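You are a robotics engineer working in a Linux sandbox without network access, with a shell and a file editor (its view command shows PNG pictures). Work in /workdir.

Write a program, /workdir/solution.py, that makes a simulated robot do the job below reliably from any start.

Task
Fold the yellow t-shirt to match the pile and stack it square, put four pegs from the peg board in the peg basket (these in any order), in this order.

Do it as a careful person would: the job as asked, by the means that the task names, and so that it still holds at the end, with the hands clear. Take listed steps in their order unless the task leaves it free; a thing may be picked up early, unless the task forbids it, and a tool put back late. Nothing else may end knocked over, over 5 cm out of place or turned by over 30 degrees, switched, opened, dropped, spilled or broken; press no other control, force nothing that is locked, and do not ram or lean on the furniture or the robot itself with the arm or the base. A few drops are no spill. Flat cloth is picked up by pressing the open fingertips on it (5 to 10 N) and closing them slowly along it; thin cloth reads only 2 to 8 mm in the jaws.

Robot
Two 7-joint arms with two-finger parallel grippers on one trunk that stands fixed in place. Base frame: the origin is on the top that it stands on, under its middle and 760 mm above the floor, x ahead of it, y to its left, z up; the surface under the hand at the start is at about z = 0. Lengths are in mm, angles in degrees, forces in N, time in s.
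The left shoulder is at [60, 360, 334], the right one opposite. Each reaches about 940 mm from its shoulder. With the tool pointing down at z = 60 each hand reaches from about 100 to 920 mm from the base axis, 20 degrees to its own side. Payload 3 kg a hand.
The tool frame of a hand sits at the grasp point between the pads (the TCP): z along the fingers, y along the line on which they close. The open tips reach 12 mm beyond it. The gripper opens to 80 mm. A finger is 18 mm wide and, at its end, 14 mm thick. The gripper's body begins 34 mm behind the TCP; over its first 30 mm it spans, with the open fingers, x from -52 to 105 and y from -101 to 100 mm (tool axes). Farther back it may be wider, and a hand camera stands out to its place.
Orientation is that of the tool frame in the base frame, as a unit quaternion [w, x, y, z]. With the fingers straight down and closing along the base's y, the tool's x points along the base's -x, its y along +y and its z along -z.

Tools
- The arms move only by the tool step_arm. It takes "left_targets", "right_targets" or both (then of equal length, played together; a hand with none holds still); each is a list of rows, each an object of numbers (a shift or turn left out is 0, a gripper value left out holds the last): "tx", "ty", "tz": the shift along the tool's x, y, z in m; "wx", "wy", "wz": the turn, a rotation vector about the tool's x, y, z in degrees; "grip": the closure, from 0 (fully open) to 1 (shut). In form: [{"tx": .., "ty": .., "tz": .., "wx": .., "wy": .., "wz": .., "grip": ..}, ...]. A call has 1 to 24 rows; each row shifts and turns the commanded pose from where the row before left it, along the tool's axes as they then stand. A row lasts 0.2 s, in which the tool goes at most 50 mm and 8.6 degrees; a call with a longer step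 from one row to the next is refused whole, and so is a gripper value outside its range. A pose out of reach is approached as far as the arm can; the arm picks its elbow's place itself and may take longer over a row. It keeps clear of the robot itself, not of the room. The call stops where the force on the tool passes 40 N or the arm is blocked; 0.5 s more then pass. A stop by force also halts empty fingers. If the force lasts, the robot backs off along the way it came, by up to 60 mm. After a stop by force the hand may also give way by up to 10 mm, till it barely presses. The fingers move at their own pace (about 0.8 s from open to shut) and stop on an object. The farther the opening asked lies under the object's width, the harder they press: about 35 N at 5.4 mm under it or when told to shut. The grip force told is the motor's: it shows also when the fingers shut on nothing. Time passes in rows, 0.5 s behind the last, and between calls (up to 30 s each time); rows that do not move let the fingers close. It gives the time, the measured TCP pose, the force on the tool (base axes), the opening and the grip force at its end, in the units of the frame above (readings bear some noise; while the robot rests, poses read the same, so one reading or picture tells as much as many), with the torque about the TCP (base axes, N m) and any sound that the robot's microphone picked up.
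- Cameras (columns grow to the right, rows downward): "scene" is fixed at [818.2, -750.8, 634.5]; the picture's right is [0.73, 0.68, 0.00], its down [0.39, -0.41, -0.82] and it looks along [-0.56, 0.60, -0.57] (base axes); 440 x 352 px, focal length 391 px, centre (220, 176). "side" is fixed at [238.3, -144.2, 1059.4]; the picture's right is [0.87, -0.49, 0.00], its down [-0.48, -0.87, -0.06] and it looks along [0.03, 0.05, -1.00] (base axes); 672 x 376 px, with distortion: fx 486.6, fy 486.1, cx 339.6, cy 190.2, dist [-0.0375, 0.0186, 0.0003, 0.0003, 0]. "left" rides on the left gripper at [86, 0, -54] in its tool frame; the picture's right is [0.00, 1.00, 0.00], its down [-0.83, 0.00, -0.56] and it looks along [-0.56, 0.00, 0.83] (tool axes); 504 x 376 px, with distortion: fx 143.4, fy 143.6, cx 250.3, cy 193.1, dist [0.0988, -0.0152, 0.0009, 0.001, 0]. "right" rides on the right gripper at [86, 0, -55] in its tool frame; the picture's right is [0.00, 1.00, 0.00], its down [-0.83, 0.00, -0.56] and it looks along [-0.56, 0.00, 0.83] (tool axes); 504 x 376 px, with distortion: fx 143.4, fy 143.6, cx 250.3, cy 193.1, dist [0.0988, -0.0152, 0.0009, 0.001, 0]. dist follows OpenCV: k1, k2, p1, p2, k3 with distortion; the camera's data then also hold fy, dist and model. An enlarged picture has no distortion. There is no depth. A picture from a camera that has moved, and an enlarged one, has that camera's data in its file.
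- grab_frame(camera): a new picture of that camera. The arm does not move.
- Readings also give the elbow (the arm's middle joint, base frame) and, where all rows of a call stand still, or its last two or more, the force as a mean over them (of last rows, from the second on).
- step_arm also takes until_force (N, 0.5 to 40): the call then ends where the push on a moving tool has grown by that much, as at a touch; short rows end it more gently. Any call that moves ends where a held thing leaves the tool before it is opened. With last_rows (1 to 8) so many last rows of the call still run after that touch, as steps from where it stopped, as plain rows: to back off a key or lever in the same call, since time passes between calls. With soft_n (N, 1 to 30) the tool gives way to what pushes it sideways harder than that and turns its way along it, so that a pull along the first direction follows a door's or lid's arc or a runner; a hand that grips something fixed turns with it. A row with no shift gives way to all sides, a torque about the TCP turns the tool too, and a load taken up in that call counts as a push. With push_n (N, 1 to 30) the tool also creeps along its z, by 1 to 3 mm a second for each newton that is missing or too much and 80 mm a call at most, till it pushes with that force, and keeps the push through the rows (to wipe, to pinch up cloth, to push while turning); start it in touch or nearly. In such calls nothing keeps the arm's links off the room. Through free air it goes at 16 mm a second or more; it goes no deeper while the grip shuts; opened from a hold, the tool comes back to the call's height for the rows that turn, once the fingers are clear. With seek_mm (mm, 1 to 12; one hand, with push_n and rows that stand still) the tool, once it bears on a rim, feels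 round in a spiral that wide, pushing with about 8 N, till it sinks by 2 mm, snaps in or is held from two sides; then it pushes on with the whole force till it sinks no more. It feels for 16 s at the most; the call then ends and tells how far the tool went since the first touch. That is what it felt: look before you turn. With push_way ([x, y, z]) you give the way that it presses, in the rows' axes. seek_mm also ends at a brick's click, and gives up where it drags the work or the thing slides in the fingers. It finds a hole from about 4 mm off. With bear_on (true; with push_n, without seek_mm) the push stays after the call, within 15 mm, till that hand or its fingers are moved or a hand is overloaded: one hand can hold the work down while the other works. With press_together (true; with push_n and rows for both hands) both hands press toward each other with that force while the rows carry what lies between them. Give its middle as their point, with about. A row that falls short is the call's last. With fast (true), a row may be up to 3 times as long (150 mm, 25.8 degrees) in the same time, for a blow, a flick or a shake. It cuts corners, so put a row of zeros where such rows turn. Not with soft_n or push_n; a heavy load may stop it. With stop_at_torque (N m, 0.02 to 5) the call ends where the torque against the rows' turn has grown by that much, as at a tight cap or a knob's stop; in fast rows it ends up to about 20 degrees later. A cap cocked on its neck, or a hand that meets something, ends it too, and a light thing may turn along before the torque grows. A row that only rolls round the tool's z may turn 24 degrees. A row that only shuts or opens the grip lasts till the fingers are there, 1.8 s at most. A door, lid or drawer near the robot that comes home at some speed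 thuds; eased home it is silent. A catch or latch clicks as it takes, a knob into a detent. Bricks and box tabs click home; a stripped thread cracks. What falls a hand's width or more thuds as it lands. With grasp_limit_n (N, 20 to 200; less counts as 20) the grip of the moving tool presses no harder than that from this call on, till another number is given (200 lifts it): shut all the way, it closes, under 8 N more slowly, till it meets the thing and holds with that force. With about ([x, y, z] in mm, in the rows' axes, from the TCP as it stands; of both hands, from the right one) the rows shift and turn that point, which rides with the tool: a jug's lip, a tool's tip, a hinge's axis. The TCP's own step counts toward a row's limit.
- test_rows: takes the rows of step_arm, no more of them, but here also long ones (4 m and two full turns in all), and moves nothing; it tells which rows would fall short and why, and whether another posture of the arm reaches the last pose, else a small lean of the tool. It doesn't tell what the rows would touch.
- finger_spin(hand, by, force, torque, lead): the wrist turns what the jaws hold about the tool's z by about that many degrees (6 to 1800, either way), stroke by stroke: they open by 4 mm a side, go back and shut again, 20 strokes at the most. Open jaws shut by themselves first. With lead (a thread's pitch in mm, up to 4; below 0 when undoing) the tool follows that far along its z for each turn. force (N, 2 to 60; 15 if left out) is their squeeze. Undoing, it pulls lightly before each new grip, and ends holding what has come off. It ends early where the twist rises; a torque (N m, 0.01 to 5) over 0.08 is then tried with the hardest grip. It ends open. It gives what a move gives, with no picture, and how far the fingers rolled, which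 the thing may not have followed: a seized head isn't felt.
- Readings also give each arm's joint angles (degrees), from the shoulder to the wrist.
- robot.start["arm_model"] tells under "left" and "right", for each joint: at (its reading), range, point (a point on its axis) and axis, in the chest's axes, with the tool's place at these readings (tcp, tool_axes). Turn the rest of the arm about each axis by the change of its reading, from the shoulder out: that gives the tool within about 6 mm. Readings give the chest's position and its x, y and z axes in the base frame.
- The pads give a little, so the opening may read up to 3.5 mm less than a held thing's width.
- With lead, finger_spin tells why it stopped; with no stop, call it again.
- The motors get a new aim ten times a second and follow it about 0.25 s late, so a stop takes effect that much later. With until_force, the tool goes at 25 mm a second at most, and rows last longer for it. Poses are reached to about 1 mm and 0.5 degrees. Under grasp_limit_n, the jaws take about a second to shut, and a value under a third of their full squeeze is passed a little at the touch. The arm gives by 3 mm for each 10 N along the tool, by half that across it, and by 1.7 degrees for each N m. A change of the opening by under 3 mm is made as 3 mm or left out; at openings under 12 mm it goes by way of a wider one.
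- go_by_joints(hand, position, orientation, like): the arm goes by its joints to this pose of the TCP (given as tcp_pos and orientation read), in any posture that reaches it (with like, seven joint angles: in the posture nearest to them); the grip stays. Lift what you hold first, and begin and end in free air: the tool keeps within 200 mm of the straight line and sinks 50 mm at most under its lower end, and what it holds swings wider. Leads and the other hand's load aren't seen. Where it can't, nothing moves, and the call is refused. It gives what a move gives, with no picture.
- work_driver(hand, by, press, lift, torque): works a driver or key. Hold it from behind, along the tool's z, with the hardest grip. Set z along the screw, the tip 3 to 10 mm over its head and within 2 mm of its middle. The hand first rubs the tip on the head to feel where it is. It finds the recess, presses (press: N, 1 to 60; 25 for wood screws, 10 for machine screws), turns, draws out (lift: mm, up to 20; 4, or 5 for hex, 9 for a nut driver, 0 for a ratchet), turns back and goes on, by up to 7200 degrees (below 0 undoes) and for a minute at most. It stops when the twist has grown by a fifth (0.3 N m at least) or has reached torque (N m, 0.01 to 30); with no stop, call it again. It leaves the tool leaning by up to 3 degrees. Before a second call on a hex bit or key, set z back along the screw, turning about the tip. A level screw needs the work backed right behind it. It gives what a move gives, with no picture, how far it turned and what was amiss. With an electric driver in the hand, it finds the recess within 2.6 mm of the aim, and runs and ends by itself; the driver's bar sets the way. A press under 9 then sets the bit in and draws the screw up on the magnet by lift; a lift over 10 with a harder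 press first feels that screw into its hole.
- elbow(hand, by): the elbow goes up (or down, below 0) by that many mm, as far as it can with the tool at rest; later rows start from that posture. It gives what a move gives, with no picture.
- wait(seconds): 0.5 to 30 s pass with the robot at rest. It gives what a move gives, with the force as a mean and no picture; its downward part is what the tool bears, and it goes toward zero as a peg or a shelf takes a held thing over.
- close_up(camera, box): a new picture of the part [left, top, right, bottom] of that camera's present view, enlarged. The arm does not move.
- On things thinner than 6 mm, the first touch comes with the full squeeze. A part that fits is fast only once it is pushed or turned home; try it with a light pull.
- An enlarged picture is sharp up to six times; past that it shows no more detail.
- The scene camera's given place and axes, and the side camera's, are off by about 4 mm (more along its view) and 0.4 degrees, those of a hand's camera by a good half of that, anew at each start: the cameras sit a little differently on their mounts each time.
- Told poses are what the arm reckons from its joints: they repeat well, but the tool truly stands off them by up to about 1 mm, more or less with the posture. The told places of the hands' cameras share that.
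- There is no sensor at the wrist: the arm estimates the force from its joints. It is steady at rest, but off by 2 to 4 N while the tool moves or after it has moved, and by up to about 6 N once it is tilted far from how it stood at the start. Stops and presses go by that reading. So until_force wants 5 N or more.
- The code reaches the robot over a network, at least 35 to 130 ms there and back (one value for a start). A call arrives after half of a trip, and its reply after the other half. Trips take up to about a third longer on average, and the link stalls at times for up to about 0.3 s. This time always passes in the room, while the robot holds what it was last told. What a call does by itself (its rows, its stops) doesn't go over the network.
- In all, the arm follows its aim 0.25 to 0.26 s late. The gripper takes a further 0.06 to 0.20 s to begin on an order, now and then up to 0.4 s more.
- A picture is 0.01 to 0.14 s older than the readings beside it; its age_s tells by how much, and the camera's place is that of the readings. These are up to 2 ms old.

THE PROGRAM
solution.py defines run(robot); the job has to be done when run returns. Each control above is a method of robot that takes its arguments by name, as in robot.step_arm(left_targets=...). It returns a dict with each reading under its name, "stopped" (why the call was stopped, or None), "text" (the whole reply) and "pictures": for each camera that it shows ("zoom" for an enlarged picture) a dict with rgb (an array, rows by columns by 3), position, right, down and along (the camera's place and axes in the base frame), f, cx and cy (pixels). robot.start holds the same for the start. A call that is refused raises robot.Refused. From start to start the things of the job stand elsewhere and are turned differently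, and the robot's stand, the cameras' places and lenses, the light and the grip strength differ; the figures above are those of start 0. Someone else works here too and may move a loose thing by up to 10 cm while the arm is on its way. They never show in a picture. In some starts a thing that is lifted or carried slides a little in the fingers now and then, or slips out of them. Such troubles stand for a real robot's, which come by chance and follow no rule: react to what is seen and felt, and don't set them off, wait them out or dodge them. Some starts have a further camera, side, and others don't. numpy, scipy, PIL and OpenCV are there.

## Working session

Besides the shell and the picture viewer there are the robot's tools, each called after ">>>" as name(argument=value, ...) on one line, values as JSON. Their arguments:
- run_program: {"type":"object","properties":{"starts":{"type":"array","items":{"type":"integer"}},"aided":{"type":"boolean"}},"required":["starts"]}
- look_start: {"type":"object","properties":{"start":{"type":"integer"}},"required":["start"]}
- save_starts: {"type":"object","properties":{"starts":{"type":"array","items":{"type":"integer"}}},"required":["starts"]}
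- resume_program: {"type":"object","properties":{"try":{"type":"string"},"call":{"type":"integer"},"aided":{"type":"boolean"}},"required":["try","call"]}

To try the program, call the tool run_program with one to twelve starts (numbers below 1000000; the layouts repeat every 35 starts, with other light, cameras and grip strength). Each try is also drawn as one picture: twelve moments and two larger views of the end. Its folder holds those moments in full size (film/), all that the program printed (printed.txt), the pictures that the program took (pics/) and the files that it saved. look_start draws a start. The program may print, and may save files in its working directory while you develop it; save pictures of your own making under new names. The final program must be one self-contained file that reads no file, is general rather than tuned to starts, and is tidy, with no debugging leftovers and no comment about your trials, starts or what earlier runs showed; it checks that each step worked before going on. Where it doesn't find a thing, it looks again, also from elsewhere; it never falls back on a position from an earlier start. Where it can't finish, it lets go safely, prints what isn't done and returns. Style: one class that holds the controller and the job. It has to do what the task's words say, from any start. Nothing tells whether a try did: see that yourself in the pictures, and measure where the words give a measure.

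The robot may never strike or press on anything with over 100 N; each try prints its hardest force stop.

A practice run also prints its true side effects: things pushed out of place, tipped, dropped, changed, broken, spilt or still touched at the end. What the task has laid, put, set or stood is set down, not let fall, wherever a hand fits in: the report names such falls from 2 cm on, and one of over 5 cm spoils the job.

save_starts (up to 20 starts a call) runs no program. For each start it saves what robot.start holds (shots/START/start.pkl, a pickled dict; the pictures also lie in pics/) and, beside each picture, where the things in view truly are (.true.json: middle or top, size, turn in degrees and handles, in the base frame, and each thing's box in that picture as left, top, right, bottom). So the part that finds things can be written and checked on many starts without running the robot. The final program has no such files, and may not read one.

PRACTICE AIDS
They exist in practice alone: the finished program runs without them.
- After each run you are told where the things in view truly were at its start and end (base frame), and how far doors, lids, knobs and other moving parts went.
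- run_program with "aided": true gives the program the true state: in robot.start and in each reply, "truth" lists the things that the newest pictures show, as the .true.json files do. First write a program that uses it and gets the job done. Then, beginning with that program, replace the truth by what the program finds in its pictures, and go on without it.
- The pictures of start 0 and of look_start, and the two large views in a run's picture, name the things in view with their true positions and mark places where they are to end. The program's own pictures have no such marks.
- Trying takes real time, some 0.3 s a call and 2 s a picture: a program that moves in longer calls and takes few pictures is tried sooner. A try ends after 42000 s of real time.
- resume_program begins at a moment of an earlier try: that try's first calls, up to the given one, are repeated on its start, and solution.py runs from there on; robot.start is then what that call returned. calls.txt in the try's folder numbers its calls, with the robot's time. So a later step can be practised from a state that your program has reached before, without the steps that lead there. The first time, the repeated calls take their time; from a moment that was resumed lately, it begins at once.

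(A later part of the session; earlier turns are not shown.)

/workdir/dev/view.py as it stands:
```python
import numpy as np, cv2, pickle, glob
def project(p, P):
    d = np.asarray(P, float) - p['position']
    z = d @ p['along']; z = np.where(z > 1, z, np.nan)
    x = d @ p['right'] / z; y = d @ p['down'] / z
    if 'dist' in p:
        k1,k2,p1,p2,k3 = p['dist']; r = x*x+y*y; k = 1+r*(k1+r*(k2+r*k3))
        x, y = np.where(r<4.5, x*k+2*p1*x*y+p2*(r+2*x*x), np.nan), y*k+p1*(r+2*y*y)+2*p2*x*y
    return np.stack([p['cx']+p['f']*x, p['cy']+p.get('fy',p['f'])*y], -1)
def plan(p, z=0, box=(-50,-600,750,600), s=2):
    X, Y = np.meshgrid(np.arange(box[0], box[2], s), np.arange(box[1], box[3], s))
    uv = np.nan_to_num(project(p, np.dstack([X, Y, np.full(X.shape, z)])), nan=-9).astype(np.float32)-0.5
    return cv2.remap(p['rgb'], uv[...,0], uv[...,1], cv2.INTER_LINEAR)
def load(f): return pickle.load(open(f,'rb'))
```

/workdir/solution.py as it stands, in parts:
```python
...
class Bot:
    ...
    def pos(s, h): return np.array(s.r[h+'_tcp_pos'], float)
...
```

```bash
cd /workdir; cat > dev/kin.py <<'E'
import numpy as np, pickle
from scipy.spatial.transform import Rotation as Rot
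from scipy.optimize import least_squares
M = pickle.load(open('/workdir/shots/0/start.pkl','rb'))['arm_model']
def down(yaw=0.0, pitch=0.0, roll=0.0):
    return Rot.from_euler('ZYX', [yaw, -pitch, roll], degrees=True).as_matrix() @ np.diag([-1.0, 1.0, -1.0])
def rod(a,t):
    K=np.array([[0,-a[2],a[1]],[a[2],0,-a[0]],[-a[1],a[0],0]]); return np.eye(3)+np.sin(t)*K+(1-np.cos(t))*K@K
def fk(h,q):
    m=M[h]; R=np.eye(3); t=np.zeros(3); pts=[]; ax=[]
    for i in range(7):
        a=np.array(m['axis'][i]); a/=np.linalg.norm(a); p=np.array(m['point'][i]); pts.append(R@p+t+[0,0,334]); ax.append(R@a)
        Q=rod(a,np.radians(q[i]-m['at'][i])); t=t+R@(p-Q@p); R=R@Q
    return R@np.array(m['tcp'])+t+[0,0,334], R@np.array(m['tool_axes']).T, np.array(pts), np.array(ax)
def ik(h,P,R,q0=None,margin=4):
    rg=np.array(M[h]['range']); lo,hi=rg[:,0]+margin,rg[:,1]-margin
    q=np.array(M[h]['at'] if q0 is None else q0,float)
    for it in range(80):
        p,Q,pts,ax=fk(h,q); e=np.r_[(P-p)/300,Rot.from_matrix(R@Q.T).as_rotvec()]
        if np.linalg.norm(e)<2e-3: break
        J=np.vstack([np.cross(ax,p-pts).T/300,ax.T]); free=np.ones(7)
        for _ in range(3):
            Jf=J*free; d=np.degrees(Jf.T@np.linalg.solve(Jf@Jf.T+1e-3*np.eye(6),e))
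            bad=((q<=lo)&(d<0))|((q>=hi)&(d>0))
            if not bad.any(): break
            free[bad]=0
        q=np.clip(q+d*min(1,15/np.abs(d).max()),lo,hi)
    return q,np.linalg.norm(e)*300
if __name__=='__main__':
    for z in (15,100,300,560):
        for pitch in (0,-20):
            print('z',z,'pitch',pitch,end=': ')
            for r in (180,210,240,270,300,330,700,750,800,850):
                u=np.array([.6,.8]); q,e=ik('right',np.r_[np.array([60,-360])+u*r,z],down(53,pitch if r<500 else -pitch))
                print(r,'%d(%d,%d)'%(e,q[3],q[5]),end=' ')
            print()
E
python3 dev/kin.py; python3 - <<'E'
import sys; sys.path.insert(0,'/workdir/dev')
from view import *
ims=[]
for s in (0,30,10):
    im=0
    for n in ('pegs_right','pile_left','over_right','over_left'):
        a=plan(load(f'/workdir/runs/006_start{s}/{n}.pkl')[0],0); im=np.where(a.sum(2,keepdims=True)>0,a,im).astype(np.uint8)
    for x in range(0,750,100): cv2.line(im,((x+50)//2,0),((x+50)//2,600),(0,120,0),1)
    for y in range(-600,600,100): cv2.line(im,(0,(y+600)//2),(400,(y+600)//2),(0,120,0) if y else (255,0,0),1)
    ims.append(im[::-1,:,::-1])
cv2.imwrite('/workdir/tmp/a.png',np.hstack(ims))
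E
```

```text
z 15 pitch 0: 180 0(170,12) 210 0(169,22) 240 0(169,51) 270 0(166,73) 300 0(161,77) 330 0(155,51) 700 0(86,44) 750 0(67,52) 800 1(26,68) 850 48(27,65) 
z 15 pitch -20: 180 0(170,92) 210 0(165,51) 240 0(161,51) 270 0(158,37) 300 0(155,31) 330 0(151,33) 700 0(101,9) 750 0(87,17) 800 0(70,26) 850 0(40,40) 
z 100 pitch 0: 180 81(170,84) 210 56(170,97) 240 31(170,88) 270 6(170,73) 300 0(166,93) 330 0(161,54) 700 0(89,51) 750 0(71,58) 800 0(41,71) 850 41(19,78) 
z 100 pitch -20: 180 17(170,107) 210 0(168,106) 240 0(165,71) 270 0(163,48) 300 0(160,41) 330 0(155,42) 700 0(105,17) 750 0(92,24) 800 0(76,32) 850 0(52,42) 
z 300 pitch 0: 180 14(170,104) 210 0(169,102) 240 0(167,90) 270 0(165,75) 300 0(162,66) 330 0(158,63) 700 0(81,71) 750 0(62,79) 800 14(31,89) 850 58(29,87) 
z 300 pitch -20: 180 0(165,95) 210 0(162,90) 240 0(158,87) 270 0(154,84) 300 0(149,82) 330 0(145,80) 700 0(103,39) 750 0(89,45) 800 0(72,51) 850 0(45,62) 
z 560 pitch 0: 180 0(130,115) 210 0(128,112) 240 0(126,109) 270 0(124,106) 300 0(122,104) 330 0(119,101) 700 26(13,117) 750 61(13,113) 800 96(12,109) 850 130(12,104) 
z 560 pitch -20: 180 0(122,127) 210 0(120,125) 240 0(117,123) 270 0(114,121) 300 0(110,120) 330 0(106,118) 700 0(68,76) 750 0(41,87) 800 32(15,92) 850 71(14,89) 
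```

View /workdir/tmp/a.png

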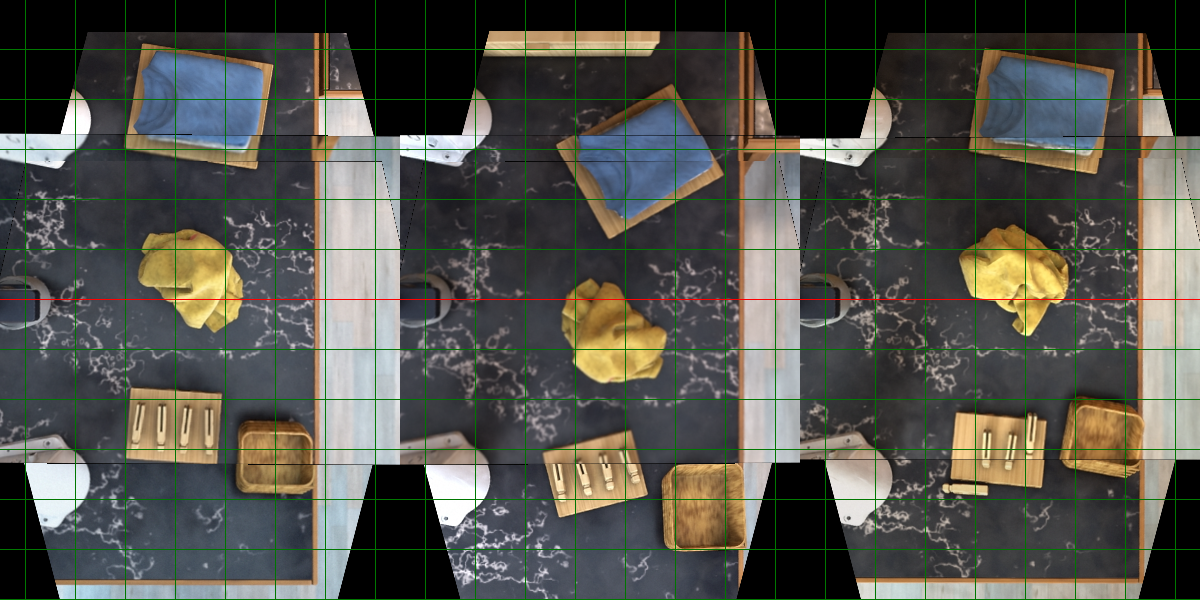

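```bash
cd /workdir; cat > dev/core.py <<'E'
import numpy as np
import cv2
from scipy import ndimage as ndi
from scipy.spatial.transform import Rotation as Rot

HANDS = ('left', 'right')
SIDE = {'left': 1.0, 'right': -1.0}
OTHER = {'left': 'right', 'right': 'left'}
SHOULDER = {'left': np.array([60.0, 360.0]), 'right': np.array([60.0, -360.0])}
CELL = 2.0
ORIGIN = np.array([-40.0, -600.0])
GRID = np.dstack(np.meshgrid(ORIGIN[0] + CELL * np.arange(400), ORIGIN[1] + CELL * np.arange(600)))


def unit(v):
    v = np.asarray(v, float)
    return v / max(np.linalg.norm(v), 1e-9)


def heading(deg):
    return np.array([np.cos(np.radians(deg)), np.sin(np.radians(deg))])


def angle(v):
    return float(np.degrees(np.arctan2(v[1], v[0])))


def at(xy, z):
    return np.array([xy[0], xy[1], z], float)


def disc(mm):
    n = 2 * int(round(mm / CELL)) + 1
    return cv2.getStructuringElement(cv2.MORPH_ELLIPSE, (n, n))


def grow(mask, mm):
    op = cv2.dilate if mm > 0 else cv2.erode
    return op(mask.astype(np.uint8), disc(abs(mm))) > 0


def parts(mask, least=0.0):
    labels, n = ndi.label(mask)
    sizes = np.bincount(labels.ravel(), minlength=n + 1)[1:] * CELL ** 2
    return [labels == i + 1 for i in np.argsort(-sizes) if sizes[i] >= least]


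def project(pic, points):
    d = np.asarray(points, float) - pic['position']
    depth = d @ pic['along']
    depth = np.where(depth > 1.0, depth, np.nan)
    x, y = d @ pic['right'] / depth, d @ pic['down'] / depth
    if pic.get('dist') is not None:
        k1, k2, p1, p2, k3 = pic['dist']
        r = x * x + y * y
        k = np.where(r < 4.5, 1 + r * (k1 + r * (k2 + r * k3)), np.nan)
        x, y = x * k + 2 * p1 * x * y + p2 * (r + 2 * x * x), y * k + p1 * (r + 2 * y * y) + 2 * p2 * x * y
    return np.stack([pic['cx'] + pic['f'] * x, pic['cy'] + pic.get('fy', pic['f']) * y], -1)


def flatten(pic, z, grid=GRID):
    uv = project(pic, np.dstack([grid, np.full(grid.shape[:2], float(z))]))
    uv = np.nan_to_num(uv, nan=-9.0).astype(np.float32) - 0.5
    h, w = pic['rgb'].shape[:2]
    seen = (uv[..., 0] >= 0) & (uv[..., 0] <= w - 1) & (uv[..., 1] >= 0) & (uv[..., 1] <= h - 1)
    return cv2.remap(pic['rgb'], uv[..., 0], uv[..., 1], cv2.INTER_LINEAR).astype(np.float32), seen


class Trouble(Exception):
    pass


class Base:
    def __init__(self, robot):
        self.robot = robot
        self.reading = robot.start
        self.aim = {}
        self.yaw = {}
        for hand in HANDS:
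            self.resync(hand)

    def note(self, *a): pass
    def keep(self, *a, **k): pass

    def tcp(self, hand):
        return np.array(self.reading[hand + '_tcp_pos'], float)

    def resync(self, hand):
        w, x, y, z = self.reading[hand + '_orientation']
        R = Rot.from_quat([x, y, z, w]).as_matrix()
        self.aim[hand] = (self.tcp(hand), R)
        yaw = angle(R[:2, 1]) - 90
        near = self.yaw.get(hand, -SIDE[hand] * 90)
        self.yaw[hand] = near + (yaw - near + 180) % 360 - 180

    def attitude(self, hand, pos, yaw, pitch=0.0, lean=True):
        R = Rot.from_euler('ZY', [yaw, -pitch], degrees=True).as_matrix() @ np.diag([-1.0, 1.0, -1.0])
        if lean:
            out = pos[:2] - SHOULDER[hand]
            r = np.linalg.norm(out)
            far = np.interp(pos[2], [200, 400, 560, 650], [760, 700, 600, 520])
            tilt = np.clip((r - far) * 0.2, 0, 35) - np.clip((300 - r) * 0.25, 0, 30) * (pos[2] < 400)
            R = Rot.from_rotvec(np.array([out[1], -out[0], 0]) / r * tilt, degrees=True).as_matrix() @ R
        return R

    def pick_yaw(self, hand, yaw, near=None):
        near = -SIDE[hand] * 70 if near is None else near
        return near + (yaw - near + 90) % 180 - 90

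    def go(self, *legs, settle=0, **options):
        """Each leg: {hand: dict(pos, yaw, pitch, grip), 'speed': mm/s, 'rows': least}."""
        hands = [h for h in HANDS if any(h in leg for leg in legs)]
        tracks = {h: [] for h in hands}
        now = dict(self.aim)
        for leg in legs:
            n, spans = leg.get('rows', 1), {}
            for h in hands:
                goal = leg.get(h, {})
                p, R = now[h]
                q = np.array(goal.get('pos', p), float)
                Q, turn = R, 0.0
                if 'pos' in goal or 'yaw' in goal:
                    yaw = goal.get('yaw', self.yaw[h])
                    turn, self.yaw[h] = yaw - self.yaw[h], yaw
                    Q = self.attitude(h, q, yaw, goal.get('pitch', 0.0), goal.get('lean', True))
                spin = Rot.from_euler('z', turn, degrees=True).as_matrix()
                rest = Rot.from_matrix((spin @ R).T @ Q).as_rotvec(degrees=True)
                n = max(n, np.linalg.norm(q - p) / (0.2 * leg.get('speed', 450)), (abs(turn) + np.linalg.norm(rest)) / 22)
                spans[h] = (p, R, q, turn, rest, goal.get('grip'))
                now[h] = (q, Q)
            n = int(np.ceil(n))
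            for h, (p, R, q, turn, rest, grip) in spans.items():
                for s in np.arange(1, n + 1) / n:
                    Q = Rot.from_euler('z', turn * s, degrees=True).as_matrix() @ R @ Rot.from_rotvec(rest * s, degrees=True).as_matrix()
                    tracks[h].append((p + (q - p) * s, Q, grip))
        for h in hands:
            tracks[h] += [tracks[h][-1][:2] + (None,)] * settle
        return self.play(tracks, **options)

    def play(self, tracks, **options):
        total = len(next(iter(tracks.values())))
        for first in range(0, total, 24):
            args, fast = dict(options), False
            for h, track in tracks.items():
                p, R = self.aim[h]
                rows = []
                for q, Q, grip in track[first:first + 24]:
                    shift = R.T @ (q - p) / 1000
                    turn = Rot.from_matrix(R.T @ Q).as_rotvec(degrees=True)
                    fast |= np.linalg.norm(shift) > 0.049 or np.linalg.norm(turn) > 8.4
                    row = dict(zip(('tx', 'ty', 'tz', 'wx', 'wy', 'wz'), np.round(np.r_[shift, turn], 7).tolist()))
                    if grip is not None:
                        row['grip'] = float(grip)
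                    rows.append(row)
                    p, R = q, Q
                args[h + '_targets'] = rows
                self.aim[h] = (p, R)
            if fast:
                args['fast'] = True
            self.reading = self.robot.step_arm(**args)
            self.note('step', {k: v for k, v in args.items() if 'targets' not in k}, len(rows))
            if self.reading['stopped'] or 'push_n' in options:
                for h in tracks:
                    self.resync(h)
            if self.reading['stopped']:
                return self.reading['stopped']
        return None

    def photo(self, hand, points):
        p, R = self.aim[hand]
        lens = self.robot.start['pictures'][hand]
        cam = dict(lens, position=p + R @ [86, 0, -54.5], right=R @ [0, 1, 0], down=R @ [-0.827, 0, -0.562], along=R @ [-0.562, 0, 0.827])
        uv = project(cam, points)
        low = np.clip(np.nanmin(uv, 0), 2, [440, 260])
        high = np.clip(np.nanmax(uv, 0), low + 40, [502, 330])
        reply = self.robot.close_up(camera=hand, box=[int(v) for v in (*low, *high)])
        self.truth = reply.get('truth')
        return reply['pictures']['zoom']

    @staticmethod
    def tones(image, seen):
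        bright = image.max(2)
        dark = seen & (bright < np.percentile(bright[seen], 35))
        table = np.median(image[dark], 0) + 8
        cast = (table / table.mean()) ** 0.7
        r, g, b = np.moveaxis(cv2.GaussianBlur(image, (0, 0), 0.6) / cast, 2, 0)
        level = table.mean() - 8
        warm = seen & (r - b > 0.36 * r) & (r - b > 0.45 * level + 8)
        blue = seen & (b - r > 0.22 * b) & (b > 1.3 * level + 10)
        return warm, blue, (g - b) / np.maximum(r - b, 1)
E
cat > dev/dbg.py <<'E'
import time, pickle
class Debug:
    t0 = time.time(); k = 0; truth = None
    def note(s, *a):
        r = s.reading
        f = lambda v: ' '.join('%.0f' % x for x in v)
        with open('log.txt', 'a') as o:
            if a[0] == 'step':
                print('[%4.0f|%5.1f]' % (time.time()-s.t0, r['time_s']), *a[1:], *['%s %s (%s) F %s w%.1f g%.0f' % (h[0].upper(), f(r[h+'_tcp_pos']), f(s.aim[h][0]-r[h+'_tcp_pos']), f(r[h+'_ft_force']), r[h+'_gripper_width'], r[h+'_grip_force']) for h in HANDS], r['stopped'] or '', file=o)
                extra = [l for l in r['text'].split('\n') if not l.startswith(('left', 'right', 'chest', 'time_s', 'truth'))]
                if extra: print('      ', str(extra)[:400], file=o)
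                with open('joints.txt', 'a') as j: print(r['time_s'], r['left_joint angles'], r['right_joint angles'], file=j)
            else: print('   ', *[np.round(x, 1).tolist() if isinstance(x, (np.ndarray, float)) else x for x in a], file=o)
    def thing(s, name):
        for t in s.truth or []:
            if t['name'].startswith(name) and 'centre' in t: return t
    def keep(s, name, pic=None, image=None, mask=None, marks=(), lines=(), **more):
        s.k += 1; name = '%02d_%s' % (s.k, name)
        pickle.dump(dict(pic=pic, truth=s.truth, mask=None if mask is None else np.packbits(mask), marks=marks, lines=lines, time=s.reading['time_s'], **more), open(name+'.pkl', 'wb'))
        if image is None:
            cv2.imwrite(name+'.jpg', pic['rgb'][:, :, ::-1]); return
        im = np.ascontiguousarray(np.clip(image, 0, 255).astype(np.uint8)[:, :, ::-1])
        px = lambda p: tuple(int(round(v)) for v in (np.array(p[:2])-ORIGIN)/CELL)
        if mask is not None: cv2.drawContours(im, cv2.findContours(mask.astype(np.uint8), 0, 1)[0], -1, (255, 0, 255), 1)
        for l in lines: cv2.polylines(im, [np.array([px(p) for p in l])], True, (255, 255, 0), 1)
        t = s.thing('yellow')
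        if t:
            s.note('truth', name, t['own_corners'], t['neck'], t['lies_open'], t['top_z'])
            for p, c in zip(t['own_corners']+[t['neck']], [(0,0,255),(0,0,255),(0,255,0),(0,255,0),(255,255,255)]): cv2.circle(im, px(p), 3, c, -1)
        for p in marks: cv2.drawMarker(im, px(p), (255, 0, 0), 0, 12, 2)
        cv2.imwrite(name+'.jpg', im[::-1][75:500, :380])
    def snap(s, name, cam='scene'):
        r = s.robot.grab_frame(camera=cam); s.truth = r.get('truth'); s.keep(name, r['pictures'][cam])
        t = s.thing('yellow')
        if t: s.note('truth', name, t['own_corners'], t['neck'], t['lies_open'], t['top_z'])
E
cat > dev/e4.py <<'E'
class Job(Debug, Base):
    def park(s, h): return dict(pos=[360, SIDE[h]*400, 340], yaw=-SIDE[h]*80, pitch=-15, grip=0.5)
    def view(s, h, x=340, z=560): return dict(pos=[x, s.mid-SIDE[h]*10, z], yaw=-SIDE[h]*90, pitch=-15)
    def area(s, x0=40, x1=660, w=330): return [[x, s.mid+y, 0] for x in (x0, x1) for y in (-w, w)]
    def survey(s):
        s.mid = -10; s.things = np.zeros(GRID.shape[:2], bool)
        s.go(dict(left=s.view('left'), right=s.park('right')), settle=1)
        pic = s.photo('left', s.area(w=370)); im, seen = flatten(pic, 5); warm, blue, hue = s.tones(im, seen)
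        warm = grow(grow(warm, 2), -2)
        ps = parts(grow(grow(warm, -8), 8), 3000)
        heap = min(ps, key=lambda m: np.linalg.norm(GRID[m].mean(0)-[360, 0]))
        heap = ndi.binary_fill_holes(warm & grow(heap, 20))
        rest = np.any(parts((warm | blue) & ~heap, 400), 0)
        lane = rest & (abs(GRID[..., 1]) < 100) & (GRID[..., 0] > 480)
        s.edge = np.median(GRID[lane][:, 0])
        s.things = ndi.binary_fill_holes(rest & (GRID[..., 0] < s.edge-12) & (GRID[..., 0] > 150))
        ys = GRID[s.things][:, 1]; s.lo, s.hi = ys[ys < 0].max(), ys[ys > 0].min(); s.mid = (s.lo+s.hi)/2
        s.note('edge', s.edge, 'lane', s.lo, s.hi); s.keep('survey', pic, im, heap | s.things)
        return heap
    def see(s, h, name, **k):
        pic = s.photo(h, s.area(**k)); im, seen = flatten(pic, 6); warm, blue, hue = s.tones(im, seen)
        m = warm & ~grow(s.things, 8) & (abs(GRID[..., 0]-s.edge) > 12)
        m = ndi.binary_fill_holes(parts(grow(grow(m, -4), 4))[0]); s.last = (name, pic, im, m)
        return m
    def inward(s, m, tip, depth=17):
        P = GRID[m]; u = unit(P[np.linalg.norm(P-tip, axis=1) < 45].mean(0)-tip)
        return tip+u*depth, u
    def pinch(s, spots, z=22, extra={}):
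        s.go({**{h: dict(pos=at(p, 130), yaw=y, grip=0.5) for h, (p, y) in spots.items()}, **extra},
             {**{h: dict(pos=at(p, 50)) for h, (p, y) in spots.items()}, 'speed': 300},
             {**{h: dict(pos=at(p, z)) for h, (p, y) in spots.items()}, 'speed': 100})
        s.play({h: [(*s.aim[h], g) for g in (0.5, 0.5, 0.65, 0.8, 1.0)] for h in spots}, push_n=7)
    def trail(s, h):
        o = OTHER[h]; p = s.aim[h][0]
        free = dict(grip=0.4)
        s.go({h: dict(pos=at(p, 150)), o: free, 'speed': 300},
             {h: dict(pos=[(p[0]+230)/2, (p[1]+s.mid)/2, 380]), o: s.park(o)},
             {h: dict(pos=[230, s.mid, 590], yaw=0), 'speed': 400}, {h: {}, 'rows': 2},
             {h: dict(pos=[480, s.mid, 330], yaw=0), 'speed': 350},
             {h: dict(pos=[690, s.mid, 120], yaw=0), o: dict(s.view(o, 300, 450), pos=[280, s.mid+SIDE[o]*40, 450]), 'speed': 350}, settle=1)
        m = s.see(o, 'trail', x0=60, x1=620, w=200); P = GRID[m]
        tip = P[np.argmax(np.linalg.norm(P-[690, s.mid], axis=1))]; g, u = s.inward(m, tip)
        s.keep(*s.last, marks=[g])
        s.pinch({o: (g, float(np.clip(s.pick_yaw(o, angle(u), 0), -45, 45)))})
    def spread(s, x0, x1, z, d, zend, dend):
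        P = {h: s.aim[h][0] for h in HANDS}; c = (P['left']+P['right'])/2; v = (P['left']-P['right'])[:2]
        a0, d0 = angle(v), np.linalg.norm(v); a0 = (a0+90) % 360-90; y0 = dict(s.yaw)
        def leg(c, a, d, z, t, **k):
            return dict({h: dict(pos=at(c+SIDE[h]*heading(a)*d/2, z[h] if isinstance(z, dict) else z), yaw=y0[h]+t*(-SIDE[h]*90-y0[h])) for h in HANDS}, **k)
        C = np.array([x0, s.mid])
        s.go(leg(c[:2], a0, d0, {h: max(P[h][2], 130) for h in HANDS}, 0, speed=300),
             *[leg(c[:2]+(C-c[:2])*t, a0+(90-a0)*t, d0+(d-d0)*t, 130+(z-130)*min(1, t*1.5), t, speed=400) for t in (1/3, 2/3, 1)])
        s.go(leg(C, 90, d+150, z, 1, speed=25), until_force=6)
        d = np.linalg.norm(s.tcp('left')-s.tcp('right')); s.note('taut', d)
        s.snap('hang'); s.snap('hangL', 'left')
        d -= 12
        s.go(leg(C, 90, d, z, 1), leg(C+[(x1-x0)*0.8, 0], 90, d, zend+(z-zend)*0.2, 1, speed=300), leg(np.array([x1, s.mid]), 90, min(d, dend), zend, 1, speed=250))
        s.go({h: dict(grip=0.4) for h in HANDS})
        s.go({h: dict(pos=s.aim[h][0]+[0, 0, 150]) for h in HANDS}, dict(left=s.view('left'), right=s.park('right')), settle=1)
    def run(s):
        heap = s.survey(); P = GRID[heap]; c = P.mean(0)
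        tip = P[np.argmax(np.linalg.norm(P-c, axis=1))]; g, u = s.inward(heap, tip)
        h = 'right' if g[1] < c[1] else 'left'
        s.pinch({h: (g, s.pick_yaw(h, angle(u)))}, z=25, extra={OTHER[h]: s.park(OTHER[h])})
        s.trail(h); s.trail(OTHER[h])
        d = np.linalg.norm(s.aim['left'][0]-s.aim['right'][0]); s.note('dist', d)
        s.spread(230, 500, 400, d-10, 72, 440)
        m = s.see('left', 'half'); s.keep(*s.last)
        t = s.thing('yellow'); oc = np.array(t['own_corners'])[:, :2]
        pair = oc[2:] if int(s.robot.start['left_tcp_pos'][2]) % 3 else oc[:2]
        pair = pair[np.argsort(-pair[:, 1])]; d = np.linalg.norm(pair[0]-pair[1]); s.note('pair', pair, d)
        s.pinch({h: (s.inward(m, p)[0], s.pick_yaw(h, angle(pair[0]-pair[1]))) for h, p in zip(HANDS, pair)})
        s.spread(170, 560, 500, max(d-40, 200), 72, 440)
        m = s.see('left', 'flat'); s.keep(*s.last)
def run(robot):
    j = Job(robot)
    try: j.run()
    except Exception:
        import traceback; j.note(traceback.format_exc()); print('crash')
E
cat dev/core.py dev/dbg.py dev/e4.py > solution.py
cat > dev/fake.py <<'E'
"""dry run: kinematic fake robot with recorded pictures, checks row limits and reach"""
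import sys, os, pickle, numpy as np
sys.path.insert(0,'/workdir/dev'); import kin
from scipy.spatial.transform import Rotation as Rot
class Refused(Exception): pass
class Fake:
    Refused=Refused
    def __init__(s, start, pics):
        s.start=pickle.load(open(f'/workdir/shots/{start}/start.pkl','rb')); s.r=dict(s.start); s.pics=pics; s.q={h:np.array(s.r[h+'_joint angles']) for h in ('left','right')}
    def step_arm(s, **k):
        r=dict(s.r)
        for h in ('left','right'):
            rows=k.get(h+'_targets')
            if not rows: continue
            assert len(rows)<=24; p=np.array(r[h+'_tcp_pos']); w,x,y,z=r[h+'_orientation']; R=Rot.from_quat([x,y,z,w]).as_matrix(); worst=0
            for row in rows:
                t=np.array([row.get(a,0) for a in ('tx','ty','tz')])*1000; w=np.array([row.get(a,0) for a in ('wx','wy','wz')]); m=3 if k.get('fast') else 1
                assert np.linalg.norm(t)<=50*m and np.linalg.norm(w)<=8.6*m,(t,w)
                assert not (k.get('fast') and 'push_n' in k)
                p=p+R@t; R=R@Rot.from_rotvec(w,degrees=True).as_matrix(); s.q[h],e=kin.ik(h,p,R,s.q[h])
                if e>2: print('REACH',h,p.round(),e.round(),s.q[h].round())
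                if 'grip' in row: r[h+'_gripper_width']=max(4,80*(1-row['grip'])); r[h+'_grip_force']=33*(row['grip']>.9)
            x,y,z,w=Rot.from_matrix(R).as_quat(); r[h+'_tcp_pos']=p; r[h+'_orientation']=[w,x,y,z]; r[h+'_joint angles']=s.q[h].round(); n=len(rows)
        r['time_s']+=n*0.2+0.65; r['text']=''; s.r=r; return r
    def wait(s,seconds): s.r=dict(s.r,time_s=s.r['time_s']+seconds); return s.r
    def close_up(s,camera,box):
        p,t=s.pics(s,camera); return dict(pictures={'zoom':p,camera:p},truth=t)
    def grab_frame(s,camera): return s.close_up(camera,None)
E
mkdir -p tmp/dry; cd tmp/dry; rm -f *; python3 - <<'E'
import sys; sys.path[:0]=['/workdir','/workdir/dev']
import fake,pickle,solution
p,t,_=pickle.load(open('/workdir/runs/006_start0/over_left.pkl','rb'))
solution.run(fake.Fake(0,lambda s,c:(p,t)))
E
cat log.txt | cut -c1-170
```

```text
[   0|  1.9] {'fast': True} 6 L 340 -20 560 (0 -0 0) F 0 0 0 w80.1 g0 R 360 -400 340 (-0 -0 -0) F 0 0 0 w40.0 g0 
       ['']
    edge 580.0 lane -174.0 260.0
    truth 01_survey [[265.0, 45.0, 2.0], [320.0, 51.0, 1.0], [372.0, -49.0, 1.0], [276.0, 128.0, 1.0]] [423.0, 26.0, 4.0] 0.2 98.0
[   0|  4.5] {'fast': True} 10 L 257 115 25 (0 0 -0) F 0 0 0 w40.0 g0 R 360 -400 340 (-0 -0 -0) F 0 0 0 w40.0 g0 
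       ['']
[   0|  6.2] {'push_n': 7} 5 L 257 115 25 (0 0 -0) F 0 0 0 w4.0 g33 R 360 -400 340 (-0 -0 -0) F 0 0 0 w40.0 g0 
       ['']
[   0| 11.6] {'fast': True} 24 L 690 43 120 (-0 -0 -0) F 0 0 0 w4.0 g33 R 280 3 450 (-0 -0 -0) F 0 0 0 w40.0 g0 
       ['']
[   0| 12.5] {} 1 L 690 43 120 (-0 -0 -0) F 0 0 0 w4.0 g33 R 280 3 450 (-0 -0 -0) F 0 0 0 w40.0 g0 
       ['']
    truth 02_trail [[265.0, 45.0, 2.0], [320.0, 51.0, 1.0], [372.0, -49.0, 1.0], [276.0, 128.0, 1.0]] [423.0, 26.0, 4.0] 0.2 98.0
[   0| 14.9] {'fast': True} 9 L 690 43 120 (-0 -0 -0) F 0 0 0 w4.0 g33 R 245 61 22 (-0 -0 -0) F 0 0 0 w40.0 g0 
       ['']
[   0| 16.6] {'push_n': 7} 5 L 690 43 120 (-0 -0 -0) F 0 0 0 w4.0 g33 R 245 61 22 (-0 -0 -0) F 0 0 0 w4.0 g33 
       ['']
[   0| 22.0] {'fast': True} 24 L 296 146 428 (-0 -0 -0) F 0 0 0 w40.0 g0 R 648 43 162 (-0 0 -0) F 0 0 0 w4.0 g33 
       ['']
[   0| 23.1] {'fast': True} 2 L 280 83 450 (-0 -0 -0) F 0 0 0 w40.0 g0 R 690 43 120 (-0 0 -0) F 0 0 0 w4.0 g33 
       ['']
    truth 03_trail [[265.0, 45.0, 2.0], [320.0, 51.0, 1.0], [372.0, -49.0, 1.0], [276.0, 128.0, 1.0]] [423.0, 26.0, 4.0] 0.2 98.0
[   0| 25.5] {'fast': True} 9 L 245 61 22 (-0 -0 -0) F 0 0 0 w40.0 g0 R 690 43 120 (-0 0 -0) F 0 0 0 w4.0 g33 
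       ['']
[   0| 27.1] {'push_n': 7} 5 L 245 61 22 (-0 -0 -0) F 0 0 0 w4.0 g33 R 690 43 120 (-0 0 -0) F 0 0 0 w4.0 g33 
       ['']
    dist 456.1
[   1| 30.0] {'fast': True} 11 L 230 266 400 (0 0 -0) F 0 0 0 w4.0 g33 R 230 -180 400 (-0 0 -0) F 0 0 0 w4.0 g33 
       ['']
[   1| 33.6] {'until_force': 6} 15 L 230 341 400 (0 0 -0) F 0 0 0 w4.0 g33 R 230 -255 400 (-0 0 -0) F 0 0 0 w4.0 g33 
       ['']
    taut 596.1
    truth hang [[265.0, 45.0, 2.0], [320.0, 51.0, 1.0], [372.0, -49.0, 1.0], [276.0, 128.0, 1.0]] [423.0, 26.0, 4.0] 0.2 98.0
    truth hangL [[265.0, 45.0, 2.0], [320.0, 51.0, 1.0], [372.0, -49.0, 1.0], [276.0, 128.0, 1.0]] [423.0, 26.0, 4.0] 0.2 98.0
[   1| 36.3] {'fast': True} 10 L 500 263 72 (0 0 -0) F 0 0 0 w4.0 g33 R 500 -177 72 (-0 0 -0) F 0 0 0 w4.0 g33 
       ['']
[   1| 37.1] {} 1 L 500 263 72 (0 0 -0) F 0 0 0 w48.0 g0 R 500 -177 72 (-0 0 -0) F 0 0 0 w48.0 g0 
       ['']
[   1| 39.4] {'fast': True} 8 L 340 33 560 (0 0 -0) F 0 0 0 w48.0 g0 R 360 -400 340 (-0 0 -0) F 0 0 0 w40.0 g0 
       ['']
    truth 06_half [[265.0, 45.0, 2.0], [320.0, 51.0, 1.0], [372.0, -49.0, 1.0], [276.0, 128.0, 1.0]] [423.0, 26.0, 4.0] 0.2 98.0
    pair [[276.0, 128.0], [372.0, -49.0]] 201.4
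[   1| 41.9] {'fast': True} 9 L 280 111 22 (0 0 -0) F 0 0 0 w40.0 g0 R 371 -32 22 (-0 0 -0) F 0 0 0 w40.0 g0 
       ['']
[   1| 43.5] {'push_n': 7} 5 L 280 111 22 (0 0 -0) F 0 0 0 w4.0 g33 R 371 -32 22 (-0 0 -0) F 0 0 0 w4.0 g33 
       ['']
[   1| 46.0] {'fast': True} 9 L 170 143 500 (-0 0 0) F 0 0 0 w4.0 g33 R 170 -57 500 (-0 -0 -0) F 0 0 0 w4.0 g33 
       ['']
[   1| 49.6] {'until_force': 6} 15 L 170 218 500 (-0 0 0) F 0 0 0 w4.0 g33 R 170 -132 500 (-0 -0 -0) F 0 0 0 w4.0 g33 
       ['']
    taut 350.0
    truth hang [[265.0, 45.0, 2.0], [320.0, 51.0, 1.0], [372.0, -49.0, 1.0], [276.0, 128.0, 1.0]] [423.0, 26.0, 4.0] 0.2 98.0
    truth hangL [[265.0, 45.0, 2.0], [320.0, 51.0, 1.0], [372.0, -49.0, 1.0], [276.0, 128.0, 1.0]] [423.0, 26.0, 4.0] 0.2 98.0
[   1| 52.6] {'fast': True} 12 L 560 212 72 (-0 -0 -0) F 0 0 0 w4.0 g33 R 560 -126 72 (-0 -0 -0) F 0 0 0 w4.0 g33 
       ['']
[   1| 53.5] {} 1 L 560 212 72 (-0 -0 -0) F 0 0 0 w48.0 g0 R 560 -126 72 (-0 -0 -0) F 0 0 0 w48.0 g0 
       ['']
[   1| 55.8] {'fast': True} 8 L 340 33 560 (-0 -0 -0) F 0 0 0 w48.0 g0 R 360 -400 340 (-0 -0 -0) F 0 0 0 w40.0 g0 
       ['']
    truth 09_flat [[265.0, 45.0, 2.0], [320.0, 51.0, 1.0], [372.0, -49.0, 1.0], [276.0, 128.0, 1.0]] [423.0, 26.0, 4.0] 0.2 98.0
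```

```bash
cd /workdir; ls; ls dev runs | head -80; cat dev/core.py
```

```text
dev
mo.py
mont.py
pics
runs
shots
solution.py
start0
tmp
dev:
core.py
dbg.py
e1.py
e2.py
e3.py
e4.py
fake.py
kin.py
lib0.py
view.py

runs:
002_start1
004_start0
005_start0
005_start1
005_start4
005_start6
006_start0
006_start1
006_start10
006_start15
006_start19
006_start2
006_start20
006_start23
006_start28
006_start30
006_start4
006_start9
import numpy as np
import cv2
from scipy import ndimage as ndi
from scipy.spatial.transform import Rotation as Rot

HANDS = ('left', 'right')
SIDE = {'left': 1.0, 'right': -1.0}
OTHER = {'left': 'right', 'right': 'left'}
SHOULDER = {'left': np.array([60.0, 360.0]), 'right': np.array([60.0, -360.0])}
CELL = 2.0
ORIGIN = np.array([-40.0, -600.0])
GRID = np.dstack(np.meshgrid(ORIGIN[0] + CELL * np.arange(400), ORIGIN[1] + CELL * np.arange(600)))


def unit(v):
    v = np.asarray(v, float)
    return v / max(np.linalg.norm(v), 1e-9)


def heading(deg):
    return np.array([np.cos(np.radians(deg)), np.sin(np.radians(deg))])


def angle(v):
    return float(np.degrees(np.arctan2(v[1], v[0])))


def at(xy, z):
    return np.array([xy[0], xy[1], z], float)


def disc(mm):
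    n = 2 * int(round(mm / CELL)) + 1
    return cv2.getStructuringElement(cv2.MORPH_ELLIPSE, (n, n))


def grow(mask, mm):
    op = cv2.dilate if mm > 0 else cv2.erode
    return op(mask.astype(np.uint8), disc(abs(mm))) > 0


def parts(mask, least=0.0):
    labels, n = ndi.label(mask)
    sizes = np.bincount(labels.ravel(), minlength=n + 1)[1:] * CELL ** 2
    return [labels == i + 1 for i in np.argsort(-sizes) if sizes[i] >= least]


def project(pic, points):
    d = np.asarray(points, float) - pic['position']
    depth = d @ pic['along']
    depth = np.where(depth > 1.0, depth, np.nan)
    x, y = d @ pic['right'] / depth, d @ pic['down'] / depth
    if pic.get('dist') is not None:
        k1, k2, p1, p2, k3 = pic['dist']
        r = x * x + y * y
        k = np.where(r < 4.5, 1 + r * (k1 + r * (k2 + r * k3)), np.nan)
        x, y = x * k + 2 * p1 * x * y + p2 * (r + 2 * x * x), y * k + p1 * (r + 2 * y * y) + 2 * p2 * x * y
    return np.stack([pic['cx'] + pic['f'] * x, pic['cy'] + pic.get('fy', pic['f']) * y], -1)


def flatten(pic, z, grid=GRID):
    uv = project(pic, np.dstack([grid, np.full(grid.shape[:2], float(z))]))
    uv = np.nan_to_num(uv, nan=-9.0).astype(np.float32) - 0.5
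    h, w = pic['rgb'].shape[:2]
    seen = (uv[..., 0] >= 0) & (uv[..., 0] <= w - 1) & (uv[..., 1] >= 0) & (uv[..., 1] <= h - 1)
    return cv2.remap(pic['rgb'], uv[..., 0], uv[..., 1], cv2.INTER_LINEAR).astype(np.float32), seen


class Trouble(Exception):
    pass


class Base:
    def __init__(self, robot):
        self.robot = robot
        self.reading = robot.start
        self.aim = {}
        self.yaw = {}
        for hand in HANDS:
            self.resync(hand)

    def note(self, *a): pass
    def keep(self, *a, **k): pass

    def tcp(self, hand):
        return np.array(self.reading[hand + '_tcp_pos'], float)

    def resync(self, hand):
        w, x, y, z = self.reading[hand + '_orientation']
        R = Rot.from_quat([x, y, z, w]).as_matrix()
        self.aim[hand] = (self.tcp(hand), R)
        yaw = angle(R[:2, 1]) - 90
        near = self.yaw.get(hand, -SIDE[hand] * 90)
        self.yaw[hand] = near + (yaw - near + 180) % 360 - 180

    def attitude(self, hand, pos, yaw, pitch=0.0, lean=True):
        R = Rot.from_euler('ZY', [yaw, -pitch], degrees=True).as_matrix() @ np.diag([-1.0, 1.0, -1.0])
        if lean:
            out = pos[:2] - SHOULDER[hand]
            r = np.linalg.norm(out)
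            far = np.interp(pos[2], [200, 400, 560, 650], [760, 700, 600, 520])
            tilt = np.clip((r - far) * 0.2, 0, 35) - np.clip((300 - r) * 0.25, 0, 30) * (pos[2] < 400)
            R = Rot.from_rotvec(np.array([out[1], -out[0], 0]) / r * tilt, degrees=True).as_matrix() @ R
        return R

    def pick_yaw(self, hand, yaw, near=None):
        near = -SIDE[hand] * 70 if near is None else near
        return near + (yaw - near + 90) % 180 - 90

    def go(self, *legs, settle=0, **options):
        """Each leg: {hand: dict(pos, yaw, pitch, grip), 'speed': mm/s, 'rows': least}."""
        hands = [h for h in HANDS if any(h in leg for leg in legs)]
        tracks = {h: [] for h in hands}
        now = dict(self.aim)
        for leg in legs:
            n, spans = leg.get('rows', 1), {}
            for h in hands:
                goal = leg.get(h, {})
                p, R = now[h]
                q = np.array(goal.get('pos', p), float)
                Q, turn = R, 0.0
                if 'pos' in goal or 'yaw' in goal:
                    yaw = goal.get('yaw', self.yaw[h])
                    turn, self.yaw[h] = yaw - self.yaw[h], yaw
                    Q = self.attitude(h, q, yaw, goal.get('pitch', 0.0), goal.get('lean', True))
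                spin = Rot.from_euler('z', turn, degrees=True).as_matrix()
                rest = Rot.from_matrix((spin @ R).T @ Q).as_rotvec(degrees=True)
                n = max(n, np.linalg.norm(q - p) / (0.2 * leg.get('speed', 450)), (abs(turn) + np.linalg.norm(rest)) / 22)
                spans[h] = (p, R, q, turn, rest, goal.get('grip'))
                now[h] = (q, Q)
            n = int(np.ceil(n))
            for h, (p, R, q, turn, rest, grip) in spans.items():
                for s in np.arange(1, n + 1) / n:
                    Q = Rot.from_euler('z', turn * s, degrees=True).as_matrix() @ R @ Rot.from_rotvec(rest * s, degrees=True).as_matrix()
                    tracks[h].append((p + (q - p) * s, Q, grip))
        for h in hands:
            tracks[h] += [tracks[h][-1][:2] + (None,)] * settle
        return self.play(tracks, **options)

    def play(self, tracks, **options):
        total = len(next(iter(tracks.values())))
        for first in range(0, total, 24):
            args, fast = dict(options), False
            for h, track in tracks.items():
                p, R = self.aim[h]
                rows = []
                for q, Q, grip in track[first:first + 24]:
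                    shift = R.T @ (q - p) / 1000
                    turn = Rot.from_matrix(R.T @ Q).as_rotvec(degrees=True)
                    fast |= np.linalg.norm(shift) > 0.049 or np.linalg.norm(turn) > 8.4
                    row = dict(zip(('tx', 'ty', 'tz', 'wx', 'wy', 'wz'), np.round(np.r_[shift, turn], 7).tolist()))
                    if grip is not None:
                        row['grip'] = float(grip)
                    rows.append(row)
                    p, R = q, Q
                args[h + '_targets'] = rows
                self.aim[h] = (p, R)
            if fast:
                args['fast'] = True
            self.reading = self.robot.step_arm(**args)
            self.note('step', {k: v for k, v in args.items() if 'targets' not in k}, len(rows))
            if self.reading['stopped'] or 'push_n' in options:
                for h in tracks:
                    self.resync(h)
            if self.reading['stopped']:
                return self.reading['stopped']
        return None

    def photo(self, hand, points):
        p, R = self.aim[hand]
        lens = self.robot.start['pictures'][hand]
        cam = dict(lens, position=p + R @ [86, 0, -54.5], right=R @ [0, 1, 0], down=R @ [-0.827, 0, -0.562], along=R @ [-0.562, 0, 0.827])
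        uv = project(cam, points)
        low = np.clip(np.nanmin(uv, 0), 2, [440, 260])
        high = np.clip(np.nanmax(uv, 0), low + 40, [502, 330])
        reply = self.robot.close_up(camera=hand, box=[int(v) for v in (*low, *high)])
        self.truth = reply.get('truth')
        return reply['pictures']['zoom']

    @staticmethod
    def tones(image, seen):
        bright = image.max(2)
        dark = seen & (bright < np.percentile(bright[seen], 35))
        table = np.median(image[dark], 0) + 8
        cast = (table / table.mean()) ** 0.7
        r, g, b = np.moveaxis(cv2.GaussianBlur(image, (0, 0), 0.6) / cast, 2, 0)
        level = table.mean() - 8
        warm = seen & (r - b > 0.36 * r) & (r - b > 0.45 * level + 8)
        blue = seen & (b - r > 0.22 * b) & (b > 1.3 * level + 10)
        return warm, blue, (g - b) / np.maximum(r - b, 1)
```

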